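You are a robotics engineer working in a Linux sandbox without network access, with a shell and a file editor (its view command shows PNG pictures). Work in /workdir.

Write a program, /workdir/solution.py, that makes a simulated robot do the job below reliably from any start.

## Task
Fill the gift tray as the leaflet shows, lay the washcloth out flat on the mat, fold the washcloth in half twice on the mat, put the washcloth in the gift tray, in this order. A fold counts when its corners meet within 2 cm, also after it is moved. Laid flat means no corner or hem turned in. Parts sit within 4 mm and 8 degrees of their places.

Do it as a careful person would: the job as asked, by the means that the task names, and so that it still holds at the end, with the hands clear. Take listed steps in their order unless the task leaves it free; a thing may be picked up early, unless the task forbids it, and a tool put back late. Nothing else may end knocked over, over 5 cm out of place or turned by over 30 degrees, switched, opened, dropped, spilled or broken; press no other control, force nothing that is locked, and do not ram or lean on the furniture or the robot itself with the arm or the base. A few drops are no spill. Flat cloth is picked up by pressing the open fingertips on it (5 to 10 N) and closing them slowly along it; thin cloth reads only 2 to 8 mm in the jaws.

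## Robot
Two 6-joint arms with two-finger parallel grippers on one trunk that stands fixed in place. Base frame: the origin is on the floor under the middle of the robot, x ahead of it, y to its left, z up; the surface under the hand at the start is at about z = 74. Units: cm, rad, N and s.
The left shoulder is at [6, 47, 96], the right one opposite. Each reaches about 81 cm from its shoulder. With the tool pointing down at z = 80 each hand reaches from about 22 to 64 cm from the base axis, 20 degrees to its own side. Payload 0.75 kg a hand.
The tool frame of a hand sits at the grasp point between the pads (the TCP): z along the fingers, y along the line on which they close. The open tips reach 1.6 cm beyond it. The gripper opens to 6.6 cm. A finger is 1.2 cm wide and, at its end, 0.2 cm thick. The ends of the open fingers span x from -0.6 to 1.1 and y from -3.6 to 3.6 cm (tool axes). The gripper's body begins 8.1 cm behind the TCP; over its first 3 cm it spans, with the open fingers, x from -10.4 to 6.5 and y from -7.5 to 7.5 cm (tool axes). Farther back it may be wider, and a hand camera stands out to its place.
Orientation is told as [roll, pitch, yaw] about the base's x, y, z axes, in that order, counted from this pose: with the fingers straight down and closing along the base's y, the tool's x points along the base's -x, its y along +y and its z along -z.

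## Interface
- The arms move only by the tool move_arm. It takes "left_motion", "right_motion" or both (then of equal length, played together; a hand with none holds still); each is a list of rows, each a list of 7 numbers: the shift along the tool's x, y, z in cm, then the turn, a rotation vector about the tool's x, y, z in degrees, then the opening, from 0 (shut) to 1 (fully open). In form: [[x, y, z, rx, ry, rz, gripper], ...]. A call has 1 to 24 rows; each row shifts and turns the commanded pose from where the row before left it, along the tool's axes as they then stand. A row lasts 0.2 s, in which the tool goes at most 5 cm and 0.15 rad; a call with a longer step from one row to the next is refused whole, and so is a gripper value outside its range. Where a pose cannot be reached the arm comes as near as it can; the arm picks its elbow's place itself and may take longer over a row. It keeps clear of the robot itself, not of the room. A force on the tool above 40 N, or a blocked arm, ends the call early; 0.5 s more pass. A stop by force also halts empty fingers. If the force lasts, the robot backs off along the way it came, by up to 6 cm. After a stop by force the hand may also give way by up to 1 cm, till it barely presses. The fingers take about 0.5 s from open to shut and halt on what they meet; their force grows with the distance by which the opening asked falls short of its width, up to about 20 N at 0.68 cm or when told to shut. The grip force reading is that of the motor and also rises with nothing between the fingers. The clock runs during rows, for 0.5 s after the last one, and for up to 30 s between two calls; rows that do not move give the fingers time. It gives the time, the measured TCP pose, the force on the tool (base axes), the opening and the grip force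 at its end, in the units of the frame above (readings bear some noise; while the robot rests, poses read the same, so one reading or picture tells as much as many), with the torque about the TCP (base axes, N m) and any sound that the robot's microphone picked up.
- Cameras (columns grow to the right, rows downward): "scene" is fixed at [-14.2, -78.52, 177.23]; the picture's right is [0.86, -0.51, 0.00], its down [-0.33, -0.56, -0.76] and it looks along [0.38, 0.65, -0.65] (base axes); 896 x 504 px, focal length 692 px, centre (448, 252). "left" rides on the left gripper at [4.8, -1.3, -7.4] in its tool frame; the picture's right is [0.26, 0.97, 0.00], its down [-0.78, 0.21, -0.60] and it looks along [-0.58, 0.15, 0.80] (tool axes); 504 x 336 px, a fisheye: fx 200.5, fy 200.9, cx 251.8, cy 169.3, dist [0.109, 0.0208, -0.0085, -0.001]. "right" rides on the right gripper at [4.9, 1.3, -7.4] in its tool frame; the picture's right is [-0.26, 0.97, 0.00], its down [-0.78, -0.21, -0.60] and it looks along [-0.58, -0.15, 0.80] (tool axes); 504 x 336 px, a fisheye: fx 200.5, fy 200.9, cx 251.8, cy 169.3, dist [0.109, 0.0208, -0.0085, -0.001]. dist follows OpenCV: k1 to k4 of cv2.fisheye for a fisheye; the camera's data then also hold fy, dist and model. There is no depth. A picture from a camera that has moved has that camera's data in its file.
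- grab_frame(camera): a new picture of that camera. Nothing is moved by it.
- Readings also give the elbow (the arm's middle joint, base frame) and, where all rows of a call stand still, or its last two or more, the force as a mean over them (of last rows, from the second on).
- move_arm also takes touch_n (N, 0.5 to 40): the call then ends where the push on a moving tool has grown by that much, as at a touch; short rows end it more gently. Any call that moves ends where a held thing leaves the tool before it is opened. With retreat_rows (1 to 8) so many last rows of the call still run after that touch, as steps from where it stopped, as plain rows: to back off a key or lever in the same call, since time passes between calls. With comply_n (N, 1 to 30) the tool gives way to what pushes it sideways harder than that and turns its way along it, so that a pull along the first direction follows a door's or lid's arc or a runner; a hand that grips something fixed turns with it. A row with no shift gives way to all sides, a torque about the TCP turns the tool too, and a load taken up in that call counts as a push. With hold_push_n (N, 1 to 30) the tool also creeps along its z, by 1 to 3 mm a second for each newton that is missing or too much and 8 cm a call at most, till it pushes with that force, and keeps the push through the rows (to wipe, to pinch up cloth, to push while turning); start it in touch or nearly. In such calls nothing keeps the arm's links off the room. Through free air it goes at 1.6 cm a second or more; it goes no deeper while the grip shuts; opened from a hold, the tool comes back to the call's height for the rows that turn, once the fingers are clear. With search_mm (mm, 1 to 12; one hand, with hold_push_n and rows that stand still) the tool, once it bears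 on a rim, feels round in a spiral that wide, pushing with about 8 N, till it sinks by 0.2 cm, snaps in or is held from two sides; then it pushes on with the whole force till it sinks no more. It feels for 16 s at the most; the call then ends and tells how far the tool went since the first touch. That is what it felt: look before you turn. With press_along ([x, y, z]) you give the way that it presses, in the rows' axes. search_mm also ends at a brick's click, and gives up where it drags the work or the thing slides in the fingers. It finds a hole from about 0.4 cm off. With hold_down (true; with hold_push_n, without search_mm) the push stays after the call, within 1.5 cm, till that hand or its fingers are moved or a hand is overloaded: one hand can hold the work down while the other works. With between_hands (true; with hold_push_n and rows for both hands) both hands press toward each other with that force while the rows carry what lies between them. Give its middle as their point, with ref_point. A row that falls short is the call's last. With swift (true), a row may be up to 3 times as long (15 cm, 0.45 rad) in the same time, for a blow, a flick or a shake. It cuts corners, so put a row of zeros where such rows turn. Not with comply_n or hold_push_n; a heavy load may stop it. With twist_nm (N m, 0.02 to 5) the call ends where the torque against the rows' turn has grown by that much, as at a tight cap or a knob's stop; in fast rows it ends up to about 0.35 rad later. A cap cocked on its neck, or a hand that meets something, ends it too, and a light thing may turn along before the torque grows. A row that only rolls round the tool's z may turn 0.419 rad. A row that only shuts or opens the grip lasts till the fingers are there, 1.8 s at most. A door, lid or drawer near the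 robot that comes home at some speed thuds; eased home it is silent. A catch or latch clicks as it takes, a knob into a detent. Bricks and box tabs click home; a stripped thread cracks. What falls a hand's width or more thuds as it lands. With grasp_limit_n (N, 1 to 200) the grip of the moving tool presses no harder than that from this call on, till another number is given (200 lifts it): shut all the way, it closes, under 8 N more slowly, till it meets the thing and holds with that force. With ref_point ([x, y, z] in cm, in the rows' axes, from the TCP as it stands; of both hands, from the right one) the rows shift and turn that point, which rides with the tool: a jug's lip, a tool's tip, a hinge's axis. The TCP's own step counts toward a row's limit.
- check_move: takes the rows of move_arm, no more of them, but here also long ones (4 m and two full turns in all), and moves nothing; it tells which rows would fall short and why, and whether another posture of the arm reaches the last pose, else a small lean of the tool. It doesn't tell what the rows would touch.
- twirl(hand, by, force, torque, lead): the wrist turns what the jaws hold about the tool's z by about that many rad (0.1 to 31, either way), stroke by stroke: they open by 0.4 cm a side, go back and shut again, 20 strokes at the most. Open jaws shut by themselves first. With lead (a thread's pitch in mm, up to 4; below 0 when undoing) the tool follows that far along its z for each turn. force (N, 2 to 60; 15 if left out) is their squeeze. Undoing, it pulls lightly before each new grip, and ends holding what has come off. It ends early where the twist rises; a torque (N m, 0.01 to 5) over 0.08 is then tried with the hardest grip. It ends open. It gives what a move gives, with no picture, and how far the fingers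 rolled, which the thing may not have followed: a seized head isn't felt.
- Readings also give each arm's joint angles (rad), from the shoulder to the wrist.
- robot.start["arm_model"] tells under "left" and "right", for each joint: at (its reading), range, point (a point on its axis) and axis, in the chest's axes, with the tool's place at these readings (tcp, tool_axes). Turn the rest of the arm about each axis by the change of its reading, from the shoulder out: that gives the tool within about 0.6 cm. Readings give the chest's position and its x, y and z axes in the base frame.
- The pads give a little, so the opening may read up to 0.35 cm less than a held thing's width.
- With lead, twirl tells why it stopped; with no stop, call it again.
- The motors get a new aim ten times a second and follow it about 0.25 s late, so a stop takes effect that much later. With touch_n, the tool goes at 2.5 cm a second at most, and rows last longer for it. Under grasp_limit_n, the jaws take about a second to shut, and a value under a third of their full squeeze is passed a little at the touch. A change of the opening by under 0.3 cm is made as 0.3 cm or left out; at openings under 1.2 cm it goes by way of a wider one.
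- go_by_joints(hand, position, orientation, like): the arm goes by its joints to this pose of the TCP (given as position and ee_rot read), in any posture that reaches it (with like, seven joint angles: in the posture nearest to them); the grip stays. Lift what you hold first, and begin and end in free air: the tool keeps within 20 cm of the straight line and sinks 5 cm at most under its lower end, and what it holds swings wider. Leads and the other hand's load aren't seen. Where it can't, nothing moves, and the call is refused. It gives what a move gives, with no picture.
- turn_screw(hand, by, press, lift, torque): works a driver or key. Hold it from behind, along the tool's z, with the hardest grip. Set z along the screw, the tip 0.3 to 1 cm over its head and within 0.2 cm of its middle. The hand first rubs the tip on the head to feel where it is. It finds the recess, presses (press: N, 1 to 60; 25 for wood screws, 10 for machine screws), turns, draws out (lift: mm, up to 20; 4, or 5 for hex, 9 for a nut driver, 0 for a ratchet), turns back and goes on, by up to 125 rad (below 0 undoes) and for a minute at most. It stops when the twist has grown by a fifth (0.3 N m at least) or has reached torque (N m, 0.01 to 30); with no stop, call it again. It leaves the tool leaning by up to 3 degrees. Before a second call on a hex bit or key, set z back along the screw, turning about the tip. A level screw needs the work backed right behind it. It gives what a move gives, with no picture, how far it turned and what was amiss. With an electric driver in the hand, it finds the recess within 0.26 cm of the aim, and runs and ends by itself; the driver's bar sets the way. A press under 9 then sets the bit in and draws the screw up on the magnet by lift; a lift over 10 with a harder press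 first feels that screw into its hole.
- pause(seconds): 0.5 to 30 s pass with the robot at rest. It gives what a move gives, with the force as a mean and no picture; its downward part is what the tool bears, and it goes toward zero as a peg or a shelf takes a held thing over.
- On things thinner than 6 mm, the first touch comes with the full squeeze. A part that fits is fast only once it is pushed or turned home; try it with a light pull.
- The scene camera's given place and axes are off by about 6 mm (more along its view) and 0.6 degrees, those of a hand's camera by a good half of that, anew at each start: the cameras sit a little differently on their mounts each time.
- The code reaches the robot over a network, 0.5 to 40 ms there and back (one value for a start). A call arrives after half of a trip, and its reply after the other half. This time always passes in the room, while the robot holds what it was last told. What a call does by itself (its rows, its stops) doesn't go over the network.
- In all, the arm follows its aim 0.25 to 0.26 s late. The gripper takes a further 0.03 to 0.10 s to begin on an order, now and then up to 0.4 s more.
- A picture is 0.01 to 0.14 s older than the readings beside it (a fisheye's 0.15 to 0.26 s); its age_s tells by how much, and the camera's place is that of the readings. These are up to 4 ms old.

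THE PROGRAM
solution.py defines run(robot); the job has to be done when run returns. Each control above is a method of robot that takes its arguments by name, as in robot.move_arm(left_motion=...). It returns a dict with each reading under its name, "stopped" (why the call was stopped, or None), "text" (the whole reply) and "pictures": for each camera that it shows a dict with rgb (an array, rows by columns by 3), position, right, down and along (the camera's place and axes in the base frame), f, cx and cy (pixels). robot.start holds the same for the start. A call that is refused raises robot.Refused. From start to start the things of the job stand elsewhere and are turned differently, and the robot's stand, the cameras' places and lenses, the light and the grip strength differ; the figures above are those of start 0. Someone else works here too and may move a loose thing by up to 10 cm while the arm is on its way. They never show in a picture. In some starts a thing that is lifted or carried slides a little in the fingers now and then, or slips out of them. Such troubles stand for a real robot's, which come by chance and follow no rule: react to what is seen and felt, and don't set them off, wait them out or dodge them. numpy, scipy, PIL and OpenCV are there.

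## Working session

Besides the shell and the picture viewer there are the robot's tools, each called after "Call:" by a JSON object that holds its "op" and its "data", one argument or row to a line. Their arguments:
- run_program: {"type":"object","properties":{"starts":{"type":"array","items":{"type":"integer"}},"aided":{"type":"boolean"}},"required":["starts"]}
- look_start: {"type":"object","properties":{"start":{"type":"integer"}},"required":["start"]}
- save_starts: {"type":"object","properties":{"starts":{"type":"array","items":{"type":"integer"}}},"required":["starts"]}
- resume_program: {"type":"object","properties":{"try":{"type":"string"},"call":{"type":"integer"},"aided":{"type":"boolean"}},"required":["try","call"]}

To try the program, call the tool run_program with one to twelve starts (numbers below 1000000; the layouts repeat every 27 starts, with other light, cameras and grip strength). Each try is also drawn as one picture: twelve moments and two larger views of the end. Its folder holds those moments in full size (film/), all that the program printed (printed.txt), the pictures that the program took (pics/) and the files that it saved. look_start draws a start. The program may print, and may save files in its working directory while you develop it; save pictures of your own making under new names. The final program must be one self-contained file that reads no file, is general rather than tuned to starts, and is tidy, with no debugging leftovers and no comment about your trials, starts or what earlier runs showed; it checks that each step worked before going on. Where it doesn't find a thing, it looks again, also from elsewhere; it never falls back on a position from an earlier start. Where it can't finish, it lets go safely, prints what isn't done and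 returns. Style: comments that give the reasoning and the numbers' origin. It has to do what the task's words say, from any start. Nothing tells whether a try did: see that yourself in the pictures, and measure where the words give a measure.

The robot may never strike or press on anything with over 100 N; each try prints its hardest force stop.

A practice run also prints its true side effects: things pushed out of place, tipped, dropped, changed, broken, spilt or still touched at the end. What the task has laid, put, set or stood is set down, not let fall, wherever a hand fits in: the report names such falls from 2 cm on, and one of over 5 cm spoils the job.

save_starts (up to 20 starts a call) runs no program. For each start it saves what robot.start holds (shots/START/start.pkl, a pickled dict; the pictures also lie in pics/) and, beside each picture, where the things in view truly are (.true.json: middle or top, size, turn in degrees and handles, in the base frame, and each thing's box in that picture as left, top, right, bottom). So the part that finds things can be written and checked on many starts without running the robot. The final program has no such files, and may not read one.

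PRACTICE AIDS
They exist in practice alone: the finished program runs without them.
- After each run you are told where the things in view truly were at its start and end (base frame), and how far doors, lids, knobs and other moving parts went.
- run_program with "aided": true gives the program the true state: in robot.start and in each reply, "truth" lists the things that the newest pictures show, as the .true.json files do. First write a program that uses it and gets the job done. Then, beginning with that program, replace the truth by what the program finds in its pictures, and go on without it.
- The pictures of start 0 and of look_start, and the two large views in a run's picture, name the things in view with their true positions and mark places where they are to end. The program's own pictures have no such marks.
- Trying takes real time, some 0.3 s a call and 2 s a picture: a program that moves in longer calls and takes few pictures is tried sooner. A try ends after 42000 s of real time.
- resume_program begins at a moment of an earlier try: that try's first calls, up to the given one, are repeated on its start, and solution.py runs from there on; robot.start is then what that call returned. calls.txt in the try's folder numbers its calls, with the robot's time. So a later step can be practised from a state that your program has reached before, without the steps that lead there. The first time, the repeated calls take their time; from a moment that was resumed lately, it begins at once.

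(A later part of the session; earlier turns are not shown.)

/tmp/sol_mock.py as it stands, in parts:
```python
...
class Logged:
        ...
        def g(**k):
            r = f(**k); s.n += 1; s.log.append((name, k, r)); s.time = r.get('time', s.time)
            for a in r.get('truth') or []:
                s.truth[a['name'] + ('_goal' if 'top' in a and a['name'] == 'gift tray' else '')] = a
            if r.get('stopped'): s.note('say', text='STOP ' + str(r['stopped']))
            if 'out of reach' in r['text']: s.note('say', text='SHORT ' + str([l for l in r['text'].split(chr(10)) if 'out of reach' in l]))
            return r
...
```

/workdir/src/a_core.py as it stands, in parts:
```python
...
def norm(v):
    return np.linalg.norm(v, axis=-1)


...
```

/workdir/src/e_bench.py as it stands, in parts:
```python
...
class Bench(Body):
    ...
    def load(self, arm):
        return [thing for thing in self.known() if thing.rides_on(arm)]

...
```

```bash
cd /workdir && cat > dev/t_e11.py <<'EOF'
import sys,pickle,numpy as np
from scipy.spatial.distance import cdist
np.set_printoptions(precision=1,suppress=True,linewidth=220)
skip=('seen','pressed','apex','over','back','hang','opened','laid1','turned')
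if sys.argv[1]=='-a': skip=('seen',); del sys.argv[1]
for run in sys.argv[1:]:
    log=pickle.load(open(f'/workdir/runs/{run}/log.pkl','rb')); print('==',run); ref=None
    for name,k,r in log:
        if name!='note': continue
        if k['tag']=='say' and any(w in k['text'] for w in ('LOST','UNFOLD','TEST','Trace','STOP','SHORT')): print('   ',k['n'],k['text'][:70].replace('\n',' '))
        if k['tag']!='state' or k['name'] in skip: continue
        C=np.array(k['C']); g=cdist(C[:,:2],C[:,:2]); s=f"{k['n']:3d} t{k['time']:.0f} {k['name']:7s}"
        if k['name']=='FLAT': print(s,k['open']); continue
        u=np.array(k['d']); v=np.cross([0,0,1],u)
        if k['name'] in('fold1','laid1','turned'):
            o=np.argsort(C@v); d=[]
            for a,b in (o[:2],o[2:]):
                if C[a,2]>C[b,2]: a,b=b,a
                e=C[b]-C[a]; d.append(np.array([e@u,e@v,e[2]]))
            print(s,*d,'skew',k.get('skew'),'stray',round(k.get('stray',0),1)); continue
        if k['name']=='before':
            A=k['box'][0]; o=np.argsort(np.linalg.norm((C-A)[:,:2],axis=1)); o=[*sorted(o[:2],key=lambda i:-C[i,2]),*sorted(o[2:],key=lambda i:-C[i,2])]; ref=A; order=o
            s+=f" {k['variant']} {k['grasp']} apex {k['apex']} inset {k['inset']}\n             "
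        if k['name']=='fold2' or k['name'][0]=='c':
            if k['name']=='fold2': ref=C.mean(0)
            w=v
        else: w=-np.array(k['h'])
        L=np.c_[(C-ref)@u,(C-ref)@w,C[:,2]-74.2][order]
        tips=' '.join(f"[{(t-ref)@u:.1f} {(t-ref)@w:.1f} {t[2]-74.2:.1f}]" for t in k.get('tips',{}).values())
        print(s,f"gap {g.max():4.1f}",' '.join(f"({a:.1f} {b:.1f} {c:.1f})" for a,b,c in L),tips,*[f"{key}={np.round(k[key],2).tolist()}" for key in ('w','kind') if key in k],*([f"F={np.round(k['F']).astype(int).tolist()}"] if k['name'] in('pressed','shut','cshut') else []))
EOF
python3 dev/t_e11.py 022_start217 022_start218 022_start226
```

```text
== 022_start217
144 t180 FLAT    1.0
161 t212 fold1   [1.1 0.3 1. ] [ 0.8 -0.3  1.7] skew 0 stray 0.8
165 t218 before  V1 (4.6, 0.7, 10, -0.5) apex 9 inset 2.2
              gap 29.3 (0.5 -0.6 2.0) (0.3 -1.5 0.3) (29.2 -0.2 1.3) (29.6 -1.3 0.3) [3.1 -0.1 11.9] [2.8 -14.5 12.1] w=[4.58, 4.58]
    169 STOP stopped in row 1 (right hand): the force on the tool passed its l
169 t223 shut    gap 26.5 (1.6 -1.7 3.9) (1.5 -2.6 1.9) (27.5 -0.6 1.3) (28.0 -1.6 0.3) [1.8 -2.6 0.7] [1.6 -12.2 0.6] w=[0.46, 1.13] F=[[2, -3, 2], [3, 2, 2]]
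170 t225 lifted  gap 25.7 (2.3 -1.4 8.8) (2.2 -2.1 6.9) (27.2 -0.2 1.3) (27.9 -1.6 0.3) [2.5 -2.2 5.7] [2.1 -12.3 5.8] w=[0.43, 0.81]
181 t234 down    gap  4.0 (24.5 -0.7 5.9) (24.6 -1.8 4.0) (27.7 -0.2 0.9) (28.3 -1.8 0.3) [24.9 -2.2 2.8] [25.0 -12.1 2.7] w=[0.43, 0.64]
183 t238 released gap  3.5 (31.0 -0.9 0.3) (27.8 -0.9 2.0) (27.5 -0.2 0.8) (28.2 -1.6 0.3) [26.3 0.4 13.6] [26.1 -14.2 13.7] w=[3.54, 3.54]
191 t245 fold2   gap  3.5 (1.7 -1.6 0.3) (-0.6 0.6 2.0) (-0.3 1.3 0.8) (-0.8 -0.2 0.3) 
199 t257 cshut   gap  2.9 (2.2 -1.0 1.6) (-0.3 0.3 3.9) (0.6 0.5 1.5) (0.1 -0.7 1.0) [-3.3 0.2 1.2] w=[1.3] kind=1 F=[[-5, -6, 11]]
200 t261 chang   gap  2.9 (-13.6 -1.5 17.0) (-14.7 -0.1 20.1) (-15.1 0.1 17.5) (-16.3 -0.3 16.8) [-18.5 -0.2 19.6] w=[1.25]
201 t266 claid   gap  5.6 (1.3 -1.7 1.4) (-0.8 0.2 4.2) (0.1 0.6 1.8) (-2.6 2.3 0.3) [-3.8 0.2 1.5] w=[1.22]
203 t270 copen   gap  6.1 (1.4 -1.0 0.3) (0.3 1.4 3.2) (0.0 2.1 1.2) (-2.8 3.4 0.3) 
    205 UNFOLD
306 t422 FLAT    1.0
323 t454 fold1   [0.7 0.7 1.7] [ 1.5 -0.3  1.1] skew 0 stray 0.8
327 t460 before  V2 (5.0, 0.6, 17, -0.5) apex 9 inset 2.2
              gap 29.4 (0.3 -0.1 1.4) (0.0 -1.6 0.3) (28.7 0.0 2.0) (29.4 -0.7 0.3) [3.0 -0.3 12.0] [2.7 -14.5 11.7] w=[4.99, 4.99]
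    331 STOP stopped in row 1 (right hand): the force on the tool passed its l
331 t465 shut    gap 27.1 (1.2 -0.8 3.6) (1.4 -2.6 0.7) (27.6 -0.6 2.0) (28.3 -1.1 0.3) [1.4 -2.8 0.9] [1.6 -12.2 1.0] w=[0.55, 4.58] F=[[1, -2, 3], [3, 4, 2]]
332 t467 lifted  gap 25.5 (2.3 -0.7 9.2) (2.4 -2.5 6.2) (27.1 -0.5 2.0) (27.8 -1.1 0.3) [2.4 -2.7 6.4] [1.6 -12.2 6.4] w=[0.49, 0.29]
    339 LOST layer missed
343 t480 fold1   [0.6 0.6 1.7] [ 1.  -0.1  1.1] skew 0 stray 0.7
347 t487 before  V2 (4.0, 0.6, 12, -0.9) apex 9 inset 2.2
              gap 29.7 (0.3 0.2 1.4) (0.2 -0.8 0.3) (29.3 -0.4 2.0) (29.9 -1.0 0.3) [2.7 -0.4 13.7] [2.6 -13.6 11.4] w=[3.97, 3.97]
    350 STOP stopped in row 6 (right hand): the force on the tool passed its l
    350 LOST a hand was stopped on its way
356 t500 fold1   [0.6 0.6 1.7] [ 1.  -0.1  1.2] skew 0 stray 0.7
360 t507 before  V2 (6.0, 0.7, 12, -0.6) apex 9 inset 2.2
              gap 29.7 (0.2 0.2 1.5) (0.1 -0.8 0.3) (29.3 -0.8 2.0) (29.9 -1.4 0.3) [3.6 0.1 11.6] [3.9 -14.3 11.5] w=[5.97, 5.97]
    364 STOP stopped in row 1 (right hand): the force on the tool passed its l
364 t511 shut    gap 27.0 (1.4 -0.8 1.9) (1.6 -2.1 0.4) (27.7 -0.7 2.0) (28.5 -1.2 0.3) [1.7 -2.6 0.6] [2.2 -12.3 0.8] w=[0.99, 5.65] F=[[-2, 2, 8], [3, 2, 3]]
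365 t513 lifted  gap 25.6 (2.7 -0.5 7.4) (2.9 -1.7 5.9) (27.7 -0.7 2.0) (28.4 -1.2 0.3) [3.0 -2.1 6.1] [2.9 -12.4 6.3] w=[0.9, 0.64]
381 t528 down    gap  5.0 (14.7 -3.1 4.6) (15.2 -4.3 3.1) (11.3 -1.1 0.7) (10.7 -2.9 0.3) [15.3 -4.8 3.3] [14.9 -14.0 2.4] w=[0.87, 0.61]
383 t532 released gap  2.4 (13.0 -2.3 3.2) (12.4 -3.1 2.1) (11.4 -1.2 0.7) (10.7 -2.9 0.3) [13.9 -3.3 14.4] [13.3 -16.0 13.3] w=[3.48, 3.51]
391 t539 fold2   gap  2.4 (-0.7 -0.8 3.2) (-0.9 0.1 2.1) (1.2 -0.5 0.7) (0.5 1.2 0.3) 
399 t550 cshut   gap  2.9 (-1.4 1.1 4.0) (-1.9 1.6 3.5) (-0.0 -0.7 1.3) (0.1 0.4 0.2) [-1.7 1.4 1.0] w=[0.84] kind=0 F=[[-3, 5, 11]]
400 t554 chang   gap  3.6 (-16.9 -1.7 23.3) (-17.4 -1.2 23.3) (-17.4 -2.7 19.5) (-18.7 -4.6 13.8) [-19.4 -1.3 21.5] w=[0.78]
401 t558 claid   gap  4.0 (-1.7 -0.3 4.4) (-2.2 0.2 4.1) (0.5 -1.6 1.9) (0.2 -3.0 0.3) [-1.9 0.0 1.4] w=[0.75]
403 t562 copen   gap  2.1 (-0.9 -1.6 4.5) (-1.0 -0.6 3.9) (0.8 -1.6 2.2) (0.7 -1.6 0.3) 
== 022_start218
 88 t116 FLAT    1.0
105 t148 fold1   [1.1 0.9 1.4] [ 0.9 -0.1  0.7] skew 0 stray 0.8
109 t154 before  V2 (4.6, 0.7, 10, -0.5) apex 9 inset 2.2
              gap 29.7 (0.3 -0.2 1.0) (0.2 -1.1 0.3) (28.9 -1.0 1.8) (29.9 -2.0 0.4) [3.1 -0.1 11.8] [3.2 -14.1 12.2] w=[4.56, 4.56]
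113 t160 shut    gap 26.4 (1.7 -1.3 1.7) (1.8 -2.2 0.4) (27.3 -0.6 1.8) (28.2 -1.7 0.4) [1.9 -2.9 0.5] [1.6 -11.6 0.5] w=[0.66, 0.92] F=[[-1, 2, 8], [-1, -4, 13]]
114 t162 lifted  gap 25.5 (2.5 -0.9 5.8) (2.6 -1.8 4.6) (27.1 -0.7 1.8) (28.0 -1.7 0.4) [2.6 -2.4 4.6] [2.8 -11.9 4.6] w=[0.6, 0.67]
130 t178 down    gap  3.9 (6.5 -5.6 3.7) (6.8 -6.5 2.4) (5.4 -4.5 0.3) (2.9 -6.1 0.3) [6.7 -7.0 2.5] [6.8 -16.5 2.7] w=[0.57, 0.62]
132 t181 released gap  3.0 (3.5 -4.9 1.9) (3.4 -5.9 1.1) (5.5 -4.5 0.3) (2.9 -6.0 0.3) [5.6 -4.6 13.2] [5.7 -18.6 13.8] w=[3.49, 3.51]
140 t189 fold2   gap  3.0 (0.5 -0.1 1.9) (-0.1 0.7 1.1) (-0.6 -1.8 0.3) (0.2 1.1 0.3) 
148 t201 cshut   gap  1.1 (0.5 -0.6 4.0) (-0.2 0.1 2.2) (-0.6 -0.6 0.8) (-0.2 -0.3 1.1) [-2.0 -0.5 0.2] w=[0.85] kind=0 F=[[-1, -4, 9]]
149 t205 chang   gap  1.1 (-17.6 -0.1 26.0) (-18.4 0.8 24.1) (-18.7 -0.0 22.7) (-18.4 0.3 23.0) [-20.0 0.1 22.2] w=[0.84]
150 t209 claid   gap  1.1 (0.3 -0.4 4.2) (-0.5 0.4 2.4) (-0.8 -0.3 1.0) (-0.5 -0.1 1.3) [-2.2 -0.2 0.4] w=[0.84]
152 t213 copen   gap  3.2 (0.7 -0.4 2.3) (0.5 0.0 1.1) (-0.6 -2.6 0.3) (0.5 0.4 0.3) 
    154 UNFOLD
    162 STOP stopped in row 8 (left hand): the held thing left the tool; the c
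    162 LOST a hand was stopped on its way
254 t354 FLAT    1.0
271 t386 fold1   [1.7 0.1 1. ] [ 1.6 -0.5  0.3] skew 1 stray 0.8
275 t393 before  V1 (5.0, 0.6, 17, -0.5) apex 11 inset 2.2
              gap 29.6 (0.2 -0.6 0.6) (-0.2 -2.2 0.3) (29.2 -0.5 1.4) (29.4 -2.2 0.4) [3.4 -0.2 12.0] [3.1 -14.9 12.0] w=[5.0, 4.97]
    279 STOP stopped in row 1 (right hand): the force on the tool passed its l
279 t398 shut    gap 27.7 (1.9 -0.7 1.8) (1.4 -3.3 0.7) (28.9 -0.5 1.4) (29.1 -2.2 0.4) [1.8 -2.6 0.8] [1.8 -12.8 0.8] w=[0.42, 3.91] F=[[0, -1, 3], [2, 2, 2]]
280 t400 lifted  gap 26.4 (2.9 -0.8 7.1) (2.3 -3.3 6.0) (28.5 -0.4 1.4) (28.7 -2.2 0.4) [2.8 -2.6 6.0] [2.5 -12.3 6.4] w=[0.36, 0.39]
291 t409 down    gap  4.4 (25.7 -0.6 4.0) (25.0 -3.2 3.1) (28.4 -0.4 1.5) (28.7 -2.2 0.4) [25.5 -2.4 3.1] [25.1 -12.4 3.2] w=[0.36, 0.38]
293 t413 released gap  3.6 (29.2 -0.1 1.5) (27.6 -3.4 2.9) (28.7 -0.3 0.9) (28.7 -2.2 0.3) [26.8 -0.2 14.4] [26.6 -14.3 15.0] w=[3.46, 3.49]
301 t420 fold2   gap  3.6 (1.5 0.5 1.5) (-2.0 -0.6 2.9) (0.9 0.7 0.9) (-0.4 -0.6 0.3) 
309 t432 cshut   gap  5.5 (2.3 1.0 3.0) (-2.3 -2.1 2.6) (1.7 1.4 1.8) (0.9 0.4 0.6) [-3.3 -0.3 1.3] w=[0.88] kind=1 F=[[-4, -6, 10]]
310 t436 chang   gap  9.4 (-13.5 1.1 17.1) (-17.0 -1.5 20.7) (-14.6 7.6 1.9) (-16.5 7.6 0.6) [-18.6 0.3 20.2] w=[0.85]
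311 t440 claid   gap 19.0 (0.8 2.1 1.2) (-3.3 -1.6 2.0) (-16.4 10.1 1.1) (-16.3 8.5 0.3) [-4.4 0.3 0.8] w=[0.84]
313 t444 copen   gap 18.5 (0.0 4.4 1.0) (-1.5 -0.4 0.8) (-16.6 10.3 1.3) (-16.3 8.6 0.4) 
== 022_start226
113 t140 FLAT    1.0
132 t185 fold1   [1.3 0.5 1.1] [-1.8  1.4  1.3] skew 0 stray 5.2
137 t193 before  V1 (5.0, 0.6, 17, -0.5) apex 11 inset 2.2
              gap 24.8 (-2.2 -2.7 1.6) (-0.6 -0.4 0.3) (22.1 16.7 1.4) (22.5 16.0 0.3) [3.1 2.0 11.6] [-6.3 -11.3 12.9] w=[4.96, 4.99]
    139 SHORT ["right hand out of reach, approached as far as the arm can: row
    139 LOST a hand was stopped on its way
145 t207 fold1   [1.3 0.5 1.1] [-1.8  1.4  1.3] skew 0 stray 3.8
150 t215 before  V1 (4.0, 0.6, 12, -0.9) apex 11 inset 2.2
              gap 24.8 (-1.9 -2.4 1.6) (-0.4 -0.2 0.3) (22.4 14.6 1.4) (22.8 13.7 0.3) [2.6 1.3 11.9] [-4.4 -10.5 11.9] w=[3.94, 3.97]
    153 SHORT ["right hand out of reach, approached as far as the arm can: row
    153 LOST a hand was stopped on its way
158 t234 fold1   [1.3 0.5 1.1] [-1.8  1.5  1.2] skew 0 stray 3.6
163 t242 before  V1 (6.0, 0.7, 12, -0.6) apex 11 inset 2.2
              gap 24.9 (-1.9 -2.4 1.5) (-0.3 -0.1 0.3) (22.5 14.4 1.4) (22.9 13.6 0.3) [3.7 1.7 12.3] [-3.2 -9.7 12.2] w=[5.95, 5.98]
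    166 SHORT ["right hand out of reach, approached as far as the arm can: row
    166 LOST a hand was stopped on its way
225 t337 FLAT    1.0
240 t368 fold1   [-1.3  0.2  0.5] [-1.3  0.1  0.6] skew 0 stray 0.6
244 t374 before  V3 (4.6, 0.7, 10, -0.5) apex 9 inset 5
              gap 29.5 (0.3 -0.4 0.8) (0.1 -1.7 0.3) (29.6 0.0 0.9) (29.5 -1.3 0.3) [2.9 -4.9 12.0] w=[4.54]
248 t380 shut    gap 27.5 (0.2 -2.0 3.0) (0.4 -2.5 1.5) (27.5 0.8 0.9) (27.5 -0.4 0.3) [1.9 -5.5 0.3] w=[0.99] F=[[-1, -1, 12]]
249 t382 lifted  gap 26.8 (0.7 -1.3 6.8) (1.1 -1.7 5.2) (27.3 0.9 0.9) (27.3 -0.4 0.3) [2.4 -4.9 4.4] w=[0.83]
258 t391 down    gap  4.6 (23.4 0.0 4.7) (23.3 -0.6 2.7) (27.6 0.8 0.9) (27.6 -0.4 0.3) [24.4 -3.9 2.3] w=[0.8]
260 t394 released gap  1.9 (28.8 0.1 2.1) (27.0 -0.4 2.8) (27.4 0.9 0.8) (27.4 -0.3 0.3) [25.4 -3.7 12.6] w=[3.52]
267 t399 fold2   gap  1.9 (0.8 -0.8 2.1) (-0.8 0.1 2.8) (0.4 0.7 0.8) (-0.5 -0.1 0.3) 
275 t411 cshut   gap  2.3 (-1.3 -0.8 3.5) (-2.2 1.3 3.7) (-0.5 1.0 2.2) (-1.1 0.6 0.6) [-6.1 1.0 0.9] w=[1.09] kind=1 F=[[-5, 6, 20]]
276 t414 chang   gap  4.5 (-14.2 -2.3 17.8) (-15.0 -0.3 19.6) (-14.4 -0.5 16.4) (-16.0 1.8 0.3) [-19.7 -0.4 18.7] w=[1.02]
277 t419 claid   gap 13.0 (-0.3 -1.9 2.3) (-1.8 0.1 4.0) (-0.3 0.1 0.5) (-12.9 1.2 0.4) [-5.7 0.0 1.2] w=[0.99]
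279 t422 copen   gap 13.6 (0.7 -1.1 1.6) (-0.5 1.1 3.0) (-0.1 -0.3 0.3) (-12.8 1.2 0.4) 
```

```bash
cd /workdir && python3 dev/t_e11.py 022_start227 022_start231 022_start233 | cut -c1-190
```

```text
== 022_start227
    62 LOST the cloth's tip is out of reach
120 t159 FLAT    0.99
135 t183 fold1   [-1.3 -0.2  1.1] [-0.9  0.   0.6] skew 0 stray 0.4
139 t190 before  V3 (4.6, 0.7, 10, -0.5) apex 9 inset 7.5
              gap 29.1 (-0.1 -0.0 1.4) (0.1 -1.3 0.3) (29.0 0.7 0.9) (29.0 -0.2 0.3) [2.7 -7.6 12.0] w=[4.58]
143 t195 shut    gap 29.2 (-1.5 -1.6 2.9) (-1.6 -2.9 0.3) (27.4 0.9 0.9) (27.3 -0.1 0.3) [1.5 -7.7 0.4] w=[0.92] F=[[-3, -3, 16]]
144 t197 lifted  gap 28.6 (0.8 -0.6 6.4) (-1.2 -3.9 2.5) (27.1 0.8 0.9) (27.1 -0.1 0.3) [2.3 -7.4 4.4] w=[0.59]
153 t206 down    gap  8.0 (24.8 0.6 4.5) (21.1 -4.0 4.5) (27.4 1.1 0.8) (27.4 0.3 0.3) [24.4 -6.4 2.3] w=[0.57]
155 t209 released gap  1.9 (27.8 0.9 1.3) (26.1 0.0 2.3) (27.5 1.2 0.7) (27.5 0.4 0.3) [25.5 -6.5 12.5] w=[3.48]
162 t214 fold2   gap  1.9 (0.6 -0.2 1.3) (-1.2 0.4 2.3) (0.6 0.2 0.7) (0.0 -0.4 0.3) 
170 t225 cshut   gap  2.7 (0.2 -0.3 3.2) (-2.1 -0.9 4.0) (0.5 -0.3 2.7) (0.5 -0.4 0.9) [-4.6 -1.1 1.1] w=[0.88] kind=1 F=[[-2, -5, 18]]
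171 t229 chang   gap  8.1 (-14.9 1.1 21.0) (-17.1 0.1 21.6) (-13.1 7.1 0.8) (-13.7 6.5 0.4) [-19.8 0.0 18.8] w=[0.81]
172 t234 claid   gap 16.3 (-0.7 1.6 2.8) (-2.9 0.2 3.7) (-15.2 8.3 0.7) (-15.8 7.7 0.3) [-5.5 0.1 0.9] w=[0.81]
174 t237 copen   gap 17.4 (0.8 2.7 1.2) (-0.8 1.6 1.8) (-15.2 8.5 0.8) (-15.8 7.8 0.3) 
    176 UNFOLD
244 t344 FLAT    1.0
262 t377 fold1   [-2.2  0.8  0.1] [ 2.1 -1.3  1.5] skew 1 stray 1.0
266 t384 before  V1 (4.0, 0.6, 12, -0.9) apex 9 inset 2.2
              gap 30.2 (0.9 -0.7 1.8) (-0.2 -2.9 0.3) (29.2 -2.8 0.4) (29.9 -0.6 0.3) [3.0 -0.1 11.8] [2.7 -15.1 11.8] w=[3.98, 3.98]
    269 STOP stopped in row 6 (right hand): the force on the tool passed its l
    269 LOST a hand was stopped on its way
275 t398 fold1   [-2.2  0.8  0.1] [ 2.1 -1.3  1.5] skew 1 stray 1.0
279 t404 before  V1 (6.0, 0.7, 12, -0.6) apex 9 inset 2.2
              gap 30.2 (1.0 -0.7 1.8) (-0.2 -2.9 0.3) (29.3 -3.1 0.4) (30.0 -0.9 0.3) [4.0 -0.3 11.8] [3.7 -15.5 11.6] w=[5.98, 5.98]
    283 STOP stopped in row 1 (right hand): the force on the tool passed its l
283 t409 shut    gap 29.8 (1.6 -1.3 2.6) (-1.4 -3.3 0.3) (27.8 -3.0 0.4) (28.3 -0.8 0.3) [1.8 -2.8 0.3] [2.5 -13.2 0.8] w=[0.26, 5.52] F=[[-3, 3, 12], [4, 3, 2]]
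284 t411 lifted  gap 29.5 (3.1 -0.9 8.3) (-1.2 -6.5 0.3) (27.3 -3.2 0.4) (27.8 -0.9 0.3) [3.3 -2.4 6.0] [2.5 -12.9 6.0] w=[0.26, 0.88]
    291 LOST layer missed
295 t424 fold1   [-2.2  0.7  0.1] [ 3.1 -1.3  1. ] skew 1 stray 0.9
299 t430 before  V1 (4.6, 0.7, 10, -0.5) apex 9 inset 2.2
              gap 30.1 (1.1 -0.3 1.3) (0.0 -3.5 0.3) (29.4 -4.2 0.4) (30.0 -2.0 0.3) [3.2 -0.4 13.4] [3.5 -16.0 11.9] w=[4.58, 4.58]
303 t436 shut    gap 30.3 (1.5 -0.8 2.7) (-1.5 -3.4 0.3) (28.2 -4.5 0.4) (28.7 -2.3 0.3) [1.6 -2.6 0.4] [2.4 -13.0 0.6] w=[0.29, 0.62] F=[[0, 0, 5], [-1, -1, 6]]
304 t438 lifted  gap 29.8 (2.3 -0.9 7.7) (-0.8 -6.4 0.3) (28.0 -4.4 0.4) (28.5 -2.2 0.3) [2.4 -2.7 5.4] [2.9 -13.6 4.7] w=[0.26, 0.59]
    311 LOST layer missed
== 022_start231
132 t181 FLAT    1.0
149 t213 fold1   [ 1.2 -0.   0.6] [ 1.1 -0.4  1.4] skew 0 stray 0.7
153 t220 before  V1 (4.0, 0.6, 12, -0.9) apex 7 inset 2.2
              gap 29.5 (0.3 -0.2 1.7) (0.0 -1.4 0.3) (29.4 0.1 0.9) (29.5 -1.1 0.3) [2.7 -0.1 11.9] [2.5 -14.1 12.0] w=[3.98, 3.99]
    156 STOP stopped in row 6 (right hand): the force on the tool passed its l
    156 LOST a hand was stopped on its way
162 t234 fold1   [ 1.2 -0.   0.6] [ 1.  -0.4  1.4] skew 0 stray 0.7
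166 t240 before  V1 (6.0, 0.7, 12, -0.6) apex 7 inset 2.2
              gap 29.6 (0.4 -0.3 1.7) (0.1 -1.3 0.3) (29.6 -0.8 0.9) (29.7 -2.0 0.3) [3.7 -0.4 11.9] [3.8 -14.3 11.6] w=[5.98, 5.99]
    169 STOP stopped in row 5 (right hand): the force on the tool passed its l
    169 LOST a hand was stopped on its way
175 t253 fold1   [ 1.2 -0.   0.6] [ 1.  -0.4  1.4] skew 0 stray 0.7
179 t260 before  V1 (4.6, 0.7, 10, -0.5) apex 7 inset 2.2
              gap 29.6 (0.3 -0.3 1.7) (-0.0 -1.3 0.3) (29.5 -0.5 0.9) (29.6 -1.7 0.3) [3.1 -0.2 12.1] [3.1 -14.2 11.8] w=[4.58, 4.59]
    183 STOP stopped in row 1 (right hand): the force on the tool passed its l
183 t265 shut    gap 26.7 (1.1 -1.6 3.1) (1.5 -2.2 0.5) (27.7 -0.8 0.9) (27.8 -1.9 0.3) [1.7 -2.6 0.5] [1.1 -11.7 0.7] w=[0.9, 0.73] F=[[2, -3, 2], [1, 4, 2]]
184 t267 lifted  gap 25.6 (2.1 -1.7 8.2) (2.5 -2.2 5.6) (27.6 -0.7 0.9) (27.7 -1.8 0.3) [2.5 -2.6 5.7] [2.7 -12.0 6.0] w=[0.79, 0.7]
195 t276 down    gap  3.7 (24.3 -1.3 5.6) (24.7 -2.3 3.1) (27.9 -0.7 0.9) (27.9 -1.8 0.3) [24.8 -2.7 3.2] [24.8 -12.2 2.3] w=[0.79, 0.7]
197 t279 released gap  2.8 (30.1 -1.4 1.3) (27.4 -2.2 3.4) (27.9 -0.8 0.7) (27.9 -2.0 0.3) [25.7 -0.2 13.7] [26.1 -14.7 12.6] w=[3.48, 3.5]
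205 t287 fold2   gap  2.8 (1.4 -1.1 1.3) (-1.1 0.2 3.4) (0.3 0.9 0.7) (-0.6 0.0 0.3) 
213 t299 cshut   gap  1.9 (2.1 -1.0 2.5) (0.4 -0.3 3.5) (1.6 0.7 1.5) (0.8 -0.5 0.6) [-3.0 0.1 1.3] w=[1.23] kind=1 F=[[-5, -4, 12]]
214 t303 chang   gap  5.9 (-13.9 -1.0 18.0) (-15.0 -0.3 19.7) (-14.8 0.6 17.4) (-18.4 2.9 0.3) [-19.1 0.1 19.4] w=[1.2]
215 t307 claid   gap 15.1 (1.3 -1.0 2.5) (-0.4 -0.6 3.6) (0.6 -0.3 1.3) (-13.2 3.2 0.2) [-3.9 0.1 1.5] w=[1.18]
217 t311 copen   gap 15.3 (1.5 -0.6 1.0) (-0.0 0.1 2.8) (0.2 0.6 0.3) (-13.2 3.4 0.2) 
    219 UNFOLD
    242 LOST the left hand missed the cloth
== 022_start233
161 t217 FLAT    1.0
178 t249 fold1   [1.6 0.2 0.7] [0.6 0.  1. ] skew 0 stray 0.6
182 t255 before  V2 (4.0, 0.6, 12, -0.9) apex 11 inset 2.2
              gap 29.4 (0.1 -0.2 1.3) (0.1 -0.8 0.3) (29.1 -0.0 1.0) (29.4 -1.6 0.3) [2.9 -0.1 11.8] [2.5 -14.3 12.0] w=[3.99, 3.99]
    186 STOP stopped in row 1 (left hand): the force on the tool passed its li
186 t260 shut    gap 26.5 (0.9 -2.1 3.2) (1.5 -1.8 0.6) (27.1 0.6 1.0) (27.4 -1.0 0.3) [1.3 -2.6 0.6] [0.8 -11.7 0.7] w=[0.61, 0.53] F=[[0, -2, 3], [1, 2, 3]]
187 t262 lifted  gap 25.6 (1.8 -1.9 8.7) (2.3 -1.5 6.0) (27.1 0.6 1.0) (27.4 -1.0 0.3) [2.2 -2.3 6.0] [1.6 -12.0 6.2] w=[0.53, 0.53]
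203 t278 down    gap  5.0 (5.1 -1.8 5.8) (6.1 -2.2 2.7) (6.5 0.3 0.4) (2.1 -2.2 0.6) [6.0 -3.2 2.7] [6.4 -13.0 2.4] w=[0.46, 0.42]
205 t286 released gap  5.0 (3.6 -1.3 2.2) (4.1 -1.5 1.2) (6.5 0.3 0.4) (2.1 -2.2 0.6) [4.9 -0.4 13.7] [5.3 -15.8 12.9] w=[3.46, 3.53]
213 t294 fold2   gap  5.0 (0.3 0.4 2.2) (-0.3 0.2 1.2) (-0.7 -2.7 0.4) (0.7 2.1 0.6) 
    213 UNFOLD
257 t364 FLAT    1.0
272 t399 fold1   [-0.8 -0.   0.3] [-0.6 -0.1  0.3] skew 0 stray 0.7
276 t406 before  V3 (4.0, 0.6, 12, -0.9) apex 11 inset 7.5
              gap 29.2 (0.0 -0.6 0.6) (0.1 -1.4 0.3) (29.1 -0.6 0.6) (29.2 -1.1 0.3) [2.8 -7.6 11.8] w=[3.99]
    280 STOP stopped in row 1 (right hand): the force on the tool passed its l
280 t411 shut    gap 29.2 (-1.9 -2.1 0.3) (-1.7 -3.0 0.3) (27.1 -0.4 0.6) (27.3 -1.0 0.3) [1.0 -7.8 0.3] w=[2.39] F=[[2, 1, 2]]
281 t413 lifted  gap 28.4 (-1.1 -2.3 5.6) (-0.9 -3.0 5.5) (27.1 -0.4 0.6) (27.3 -1.0 0.3) [2.0 -7.7 6.1] w=[0.84]
290 t422 down    gap  6.0 (23.7 -1.4 4.4) (22.5 -3.6 4.5) (27.6 -0.5 0.6) (27.8 -1.0 0.3) [24.8 -8.1 2.7] w=[0.84]
292 t426 released gap  2.9 (28.9 -1.7 2.1) (26.6 -3.2 3.3) (27.5 -0.5 0.7) (27.7 -1.1 0.3) [25.6 -7.8 13.1] w=[3.53]
299 t431 fold2   gap  2.9 (0.8 -0.9 2.1) (-1.9 -0.3 3.3) (0.7 0.9 0.7) (0.4 0.3 0.3) 
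307 t442 cshut   gap  2.7 (-0.4 -0.5 2.3) (-2.6 0.9 5.0) (0.1 0.9 1.0) (-0.1 -0.2 0.6) [-2.5 0.5 0.4] w=[0.87] kind=0 F=[[-4, 4, 16]]
308 t447 chang   gap  2.2 (-17.1 -1.2 21.9) (-19.1 -0.3 25.9) (-17.0 0.2 20.4) (-17.7 -0.8 19.7) [-19.6 -0.2 21.0] w=[0.8]
309 t452 claid   gap 13.3 (0.4 -1.2 2.1) (-2.7 2.6 2.1) (1.0 0.3 0.9) (-12.3 0.9 0.2) [-1.6 -0.2 0.3] w=[0.8]
311 t456 copen   gap 13.8 (1.5 -0.7 1.5) (-2.9 3.6 2.5) (1.2 1.0 0.4) (-12.2 1.0 0.2) 
```

```bash
cd /workdir && python3 dev/t_e11.py 022_start234 022_start232 022_start242 | cut -c1-190; cat dev/show.py dev/t_film.py
```

```text
== 022_start234
128 t183 FLAT    1.0
143 t208 fold1   [-1.  -0.3  0.8] [-0.4  0.1  1. ] skew 0 stray 0.5
147 t214 before  V3 (5.0, 0.6, 17, -0.5) apex 11 inset 5
              gap 29.0 (-0.1 -0.1 1.2) (0.2 -1.1 0.4) (28.9 0.5 1.3) (28.8 0.1 0.3) [3.3 -5.1 12.2] w=[5.0]
    151 STOP stopped in row 1 (right hand): the force on the tool passed its l
151 t219 shut    gap 28.4 (0.4 -0.4 0.9) (0.7 -1.2 0.3) (28.8 0.6 1.3) (28.7 0.1 0.3) [1.8 -5.3 0.7] w=[3.92] F=[[1, 4, 2]]
152 t221 lifted  gap 26.7 (2.3 -0.4 7.2) (2.1 -1.3 6.0) (28.8 0.6 1.3) (28.7 0.1 0.3) [2.5 -5.4 5.8] w=[0.42]
161 t230 down    gap  4.9 (27.0 0.1 4.4) (24.5 -1.6 5.0) (28.9 0.6 1.2) (28.7 0.1 0.3) [25.3 -4.8 3.5] w=[0.4]
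163 t234 released gap  2.3 (29.0 -0.1 1.5) (27.2 -1.0 2.2) (28.9 0.6 1.0) (28.7 0.1 0.3) [26.3 -4.7 14.5] w=[3.52]
170 t239 fold2   gap  2.3 (0.4 -0.4 1.5) (-1.5 0.3 2.2) (0.8 0.2 1.0) (0.3 -0.0 0.3) 
178 t250 cshut   gap  2.4 (-0.4 -0.9 2.7) (-2.0 -0.1 4.7) (0.3 -0.5 2.4) (-0.1 0.3 0.9) [-2.1 -0.6 0.3] w=[0.88] kind=0 F=[[-3, 3, 15]]
179 t254 chang   gap  3.7 (-17.4 0.2 23.2) (-20.6 0.6 27.6) (-16.8 0.6 22.6) (-17.7 0.7 20.9) [-19.7 0.6 21.5] w=[0.8]
180 t259 claid   gap  4.1 (-0.4 -0.1 2.9) (-3.8 0.6 5.9) (0.3 0.4 2.4) (0.0 0.5 0.8) [-2.1 0.3 0.6] w=[0.8]
182 t263 copen   gap  2.5 (0.1 0.7 3.2) (-2.0 1.1 4.5) (0.5 1.0 2.5) (-0.4 -0.3 1.1) 
    184 UNFOLD
    190 STOP stopped in row 4 (left hand): the held thing left the tool; the c
    190 LOST a hand was stopped on its way
    203 LOST the right hand missed the cloth
280 t400 FLAT    1.0
297 t432 fold1   [2.6 0.4 0.1] [ 1.9 -0.7  1.4] skew 0 stray 0.8
301 t438 before  V2 (6.0, 0.7, 12, -0.6) apex 7 inset 2.2
              gap 29.4 (0.6 -1.0 1.7) (-0.0 -2.9 0.3) (28.9 -0.1 0.4) (29.4 -2.7 0.3) [3.7 0.1 11.8] [3.1 -15.1 11.5] w=[6.0, 6.0]
    305 STOP stopped in row 1 (right hand): the force on the tool passed its l
305 t443 shut    gap 29.5 (1.1 -1.7 2.6) (-1.3 -3.4 0.3) (27.7 0.1 0.4) (28.2 -2.6 0.3) [1.5 -2.4 0.4] [2.3 -13.2 0.8] w=[0.3, 5.6] F=[[0, -2, 2], [2, 1, 2]]
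306 t445 lifted  gap 29.6 (2.9 -1.5 8.1) (-1.5 -5.0 1.2) (27.5 0.1 0.4) (28.1 -2.5 0.3) [3.3 -2.1 6.0] [2.6 -13.1 6.3] w=[0.28, 1.06]
    313 LOST layer missed
317 t459 fold1   [2.6 0.5 0.1] [2.7 0.  0.9] skew 0 stray 1.1
321 t466 before  V2 (4.6, 0.7, 10, -0.5) apex 7 inset 2.2
              gap 29.8 (0.1 -1.1 1.2) (0.1 -3.8 0.3) (29.3 -1.5 0.4) (29.8 -4.2 0.3) [2.6 -0.3 12.1] [3.3 -16.0 11.4] w=[4.58, 4.56]
    325 STOP stopped in row 1 (right hand): the force on the tool passed its l
325 t470 shut    gap 29.0 (1.0 -1.4 2.4) (-0.7 -3.8 0.3) (27.8 -1.6 0.4) (28.3 -4.3 0.3) [1.3 -2.4 0.4] [1.5 -13.9 0.6] w=[0.28, 4.4] F=[[-1, -1, 3], [1, 2, 2]]
326 t472 lifted  gap 29.2 (2.0 -1.3 7.1) (-0.9 -4.3 3.8) (27.8 -1.6 0.4) (28.3 -4.3 0.3) [2.2 -2.2 5.1] [2.4 -13.8 6.2] w=[0.28, 0.44]
    333 LOST layer missed
337 t486 fold1   [2.7 0.5 0.2] [3.4 0.  1.2] skew 0 stray 1.0
341 t492 before  V2 (5.0, 0.6, 17, -0.5) apex 7 inset 2.2
              gap 29.5 (0.6 -1.1 1.5) (0.5 -4.5 0.3) (29.5 -4.1 0.5) (30.0 -6.8 0.3) [2.8 -0.5 13.0] [5.1 -16.1 11.4] w=[5.0, 5.0]
    344 SHORT ["left hand out of reach, approached as far as the arm can: row 
    344 LOST a hand was stopped on its way
== 022_start232
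118 t154 FLAT    1.0
    132 SHORT ["left hand out of reach, approached as far as the arm can: row 
137 t197 fold1   [ 0.1 -0.7  1.7] [-5.6  3.9  0.7] skew 1 stray 3.0
    137 LOST bad fold 1
    173 LOST the left hand missed the cloth
207 t294 FLAT    1.0
224 t327 fold1   [0.7 0.5 1.6] [ 0.  -0.5  1.8] skew 0 stray 1.0
228 t334 before  V2 (4.6, 0.7, 10, -0.5) apex 9 inset 2.2
              gap 29.5 (0.4 -0.6 2.1) (-0.1 -0.6 0.3) (28.8 -1.0 2.3) (29.4 -1.6 0.7) [3.6 0.1 12.1] [2.6 -14.7 12.1] w=[4.6, 4.6]
232 t344 shut    gap 26.2 (2.1 -1.4 0.2) (1.9 -1.6 0.1) (27.5 -2.2 2.2) (28.0 -2.7 0.7) [2.3 -2.5 0.5] [1.2 -12.2 0.4] w=[0.97, 0.64] F=[[-2, 2, 12], [-2, -2, 12]]
233 t346 lifted  gap 28.8 (2.3 -1.1 3.2) (-0.7 -1.2 1.1) (27.3 -2.0 2.2) (28.0 -2.7 0.7) [2.3 -2.0 3.9] [2.0 -12.5 4.6] w=[0.88, 0.49]
    240 LOST layer missed
244 t358 fold1   [0.8 0.6 1.5] [ 0.6 -0.3  0.5] skew 0 stray 0.8
248 t365 before  V2 (5.0, 0.6, 17, -0.5) apex 9 inset 2.2
              gap 29.5 (0.1 -0.6 0.8) (-0.0 -1.2 0.3) (28.7 -2.8 2.2) (29.5 -3.5 0.7) [3.8 -0.3 12.2] [4.7 -14.5 12.0] w=[4.98, 5.01]
252 t371 shut    gap 27.2 (1.9 -2.2 0.2) (1.9 -2.9 0.1) (28.2 -2.6 2.2) (29.0 -3.3 0.7) [2.7 -2.9 0.6] [2.6 -11.8 0.5] w=[0.82, 0.49] F=[[-1, 2, 13], [-4, -1, 13]]
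253 t373 lifted  gap 26.3 (2.1 -1.9 3.2) (2.3 -1.8 2.3) (27.6 -2.1 2.3) (28.4 -2.7 0.7) [3.0 -2.5 4.2] [3.6 -12.0 4.7] w=[0.66, 0.42]
    268 LOST the right hand cannot reach [34. -7. 78.]
    269 STOP stopped in row 12 (left hand): the held thing left the tool; the 
275 t397 fold1   [ 1.  -0.6  0.1] [-3.4  3.5  0. ] skew 0 stray 3.8
    275 LOST bad fold 1
== 022_start242
173 t231 FLAT    0.99
188 t255 fold1   [1.5 0.  0. ] [-1.2 -0.2  0.4] skew 0 stray 0.6
192 t261 before  V3 (4.0, 0.6, 12, -0.9) apex 7 inset 3
              gap 29.4 (0.2 -0.4 0.5) (0.2 -1.9 0.5) (29.3 -0.6 0.7) (29.5 -1.8 0.3) [2.5 -2.8 11.7] w=[4.0]
    196 STOP stopped in row 1 (right hand): the force on the tool passed its l
196 t266 shut    gap 27.3 (-0.3 -0.5 0.7) (0.2 -1.6 0.5) (26.8 0.6 0.7) (27.0 -0.5 0.3) [1.1 -3.2 0.4] w=[3.77] F=[[2, 1, 3]]
197 t268 lifted  gap 26.4 (0.6 -1.1 7.1) (1.7 -2.1 6.7) (26.8 0.6 0.7) (27.0 -0.5 0.3) [2.1 -3.3 6.1] w=[0.67]
206 t277 down    gap  4.8 (23.2 0.4 3.3) (24.2 -0.7 2.9) (27.7 0.4 0.6) (27.8 -0.7 0.3) [24.5 -1.9 2.3] w=[0.67]
208 t280 released gap  2.6 (27.7 0.6 2.4) (25.4 0.2 2.3) (27.6 0.6 0.6) (27.8 -0.6 0.3) [25.2 -1.8 12.3] w=[3.44]
215 t286 fold2   gap  2.6 (0.7 -0.1 2.4) (-1.2 1.3 2.3) (0.6 -0.1 0.6) (-0.1 -1.1 0.3) 
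223 t297 cshut   gap  2.0 (0.5 -0.5 2.4) (-1.3 0.3 2.0) (0.7 0.0 1.7) (-0.0 -0.4 0.7) [-2.2 -0.2 0.4] w=[1.18] kind=0 F=[[-2, 3, 10]]
224 t301 chang   gap  1.9 (-16.7 -0.4 21.9) (-18.4 0.4 22.4) (-16.9 0.1 21.2) (-17.9 -0.3 20.6) [-20.0 -0.1 21.3] w=[1.18]
225 t306 claid   gap  1.9 (0.5 -0.3 2.7) (-1.2 0.6 2.3) (0.7 0.2 2.0) (0.0 -0.2 1.0) [-2.1 0.1 0.6] w=[1.15]
227 t309 copen   gap  1.8 (1.3 -0.2 2.0) (-0.4 0.5 2.7) (1.0 -0.5 1.4) (-0.2 -0.8 0.3) 
    229 UNFOLD
    234 LOST unfold missed
exec(open('/workdir/dev/rd.py').read())
# usage: show.py cols scale run:n,n,n run:n ...   (pictures at or just before call n)
cols=int(sys.argv[1]); sc=float(sys.argv[2]); ims=[]; lab=[]
for a in sys.argv[3:]:
    run,ns=a.split(':'); S=shots(rd(run))
    for n in ns.split(','):
        if '-' in n: lo,hi=map(int,n.split('-')); L=[s for s in S if lo<=s[0]<=hi]
        else: L=[[s for s in S if s[0]<=int(n)][-1]]
        for s in L: ims.append(cv2.resize(s[2]['rgb'][:,:,::-1],(504,336))); lab.append(f'{run[-7:]} {s[0]} {s[1][0]} {s[3]}')
sheet(ims,cols,labels=lab,scale=sc)
exec(open('/workdir/dev/rd.py').read())
log=rd(sys.argv[1]); lo,hi=(int(a) for a in sys.argv[2:4]) if len(sys.argv)>2 else (0,9999); S=[s for s in shots(log) if lo<=s[0]<=hi]
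ims=[];lab=[]
st=[k for n,k,r in log if n=='note' and k['tag']=='state']
for s in S[:16]:
    k=[k for k in st if k['n']<=s[0]]
    ims.append(crop(s[2],k[-1]['C'].mean(0)-(0,0,4),half=55) if s[1]=='scene' else s[2]['rgb'][:,:,::-1]); lab.append(f'{s[0]} {k[-1]["name"] if k else ""}')
sheet(ims,4,labels=lab,scale=0.8)
```

```bash
cd /workdir; python3 dev/t_film.py 022_start227 134 175
```

```text
(no output)
```

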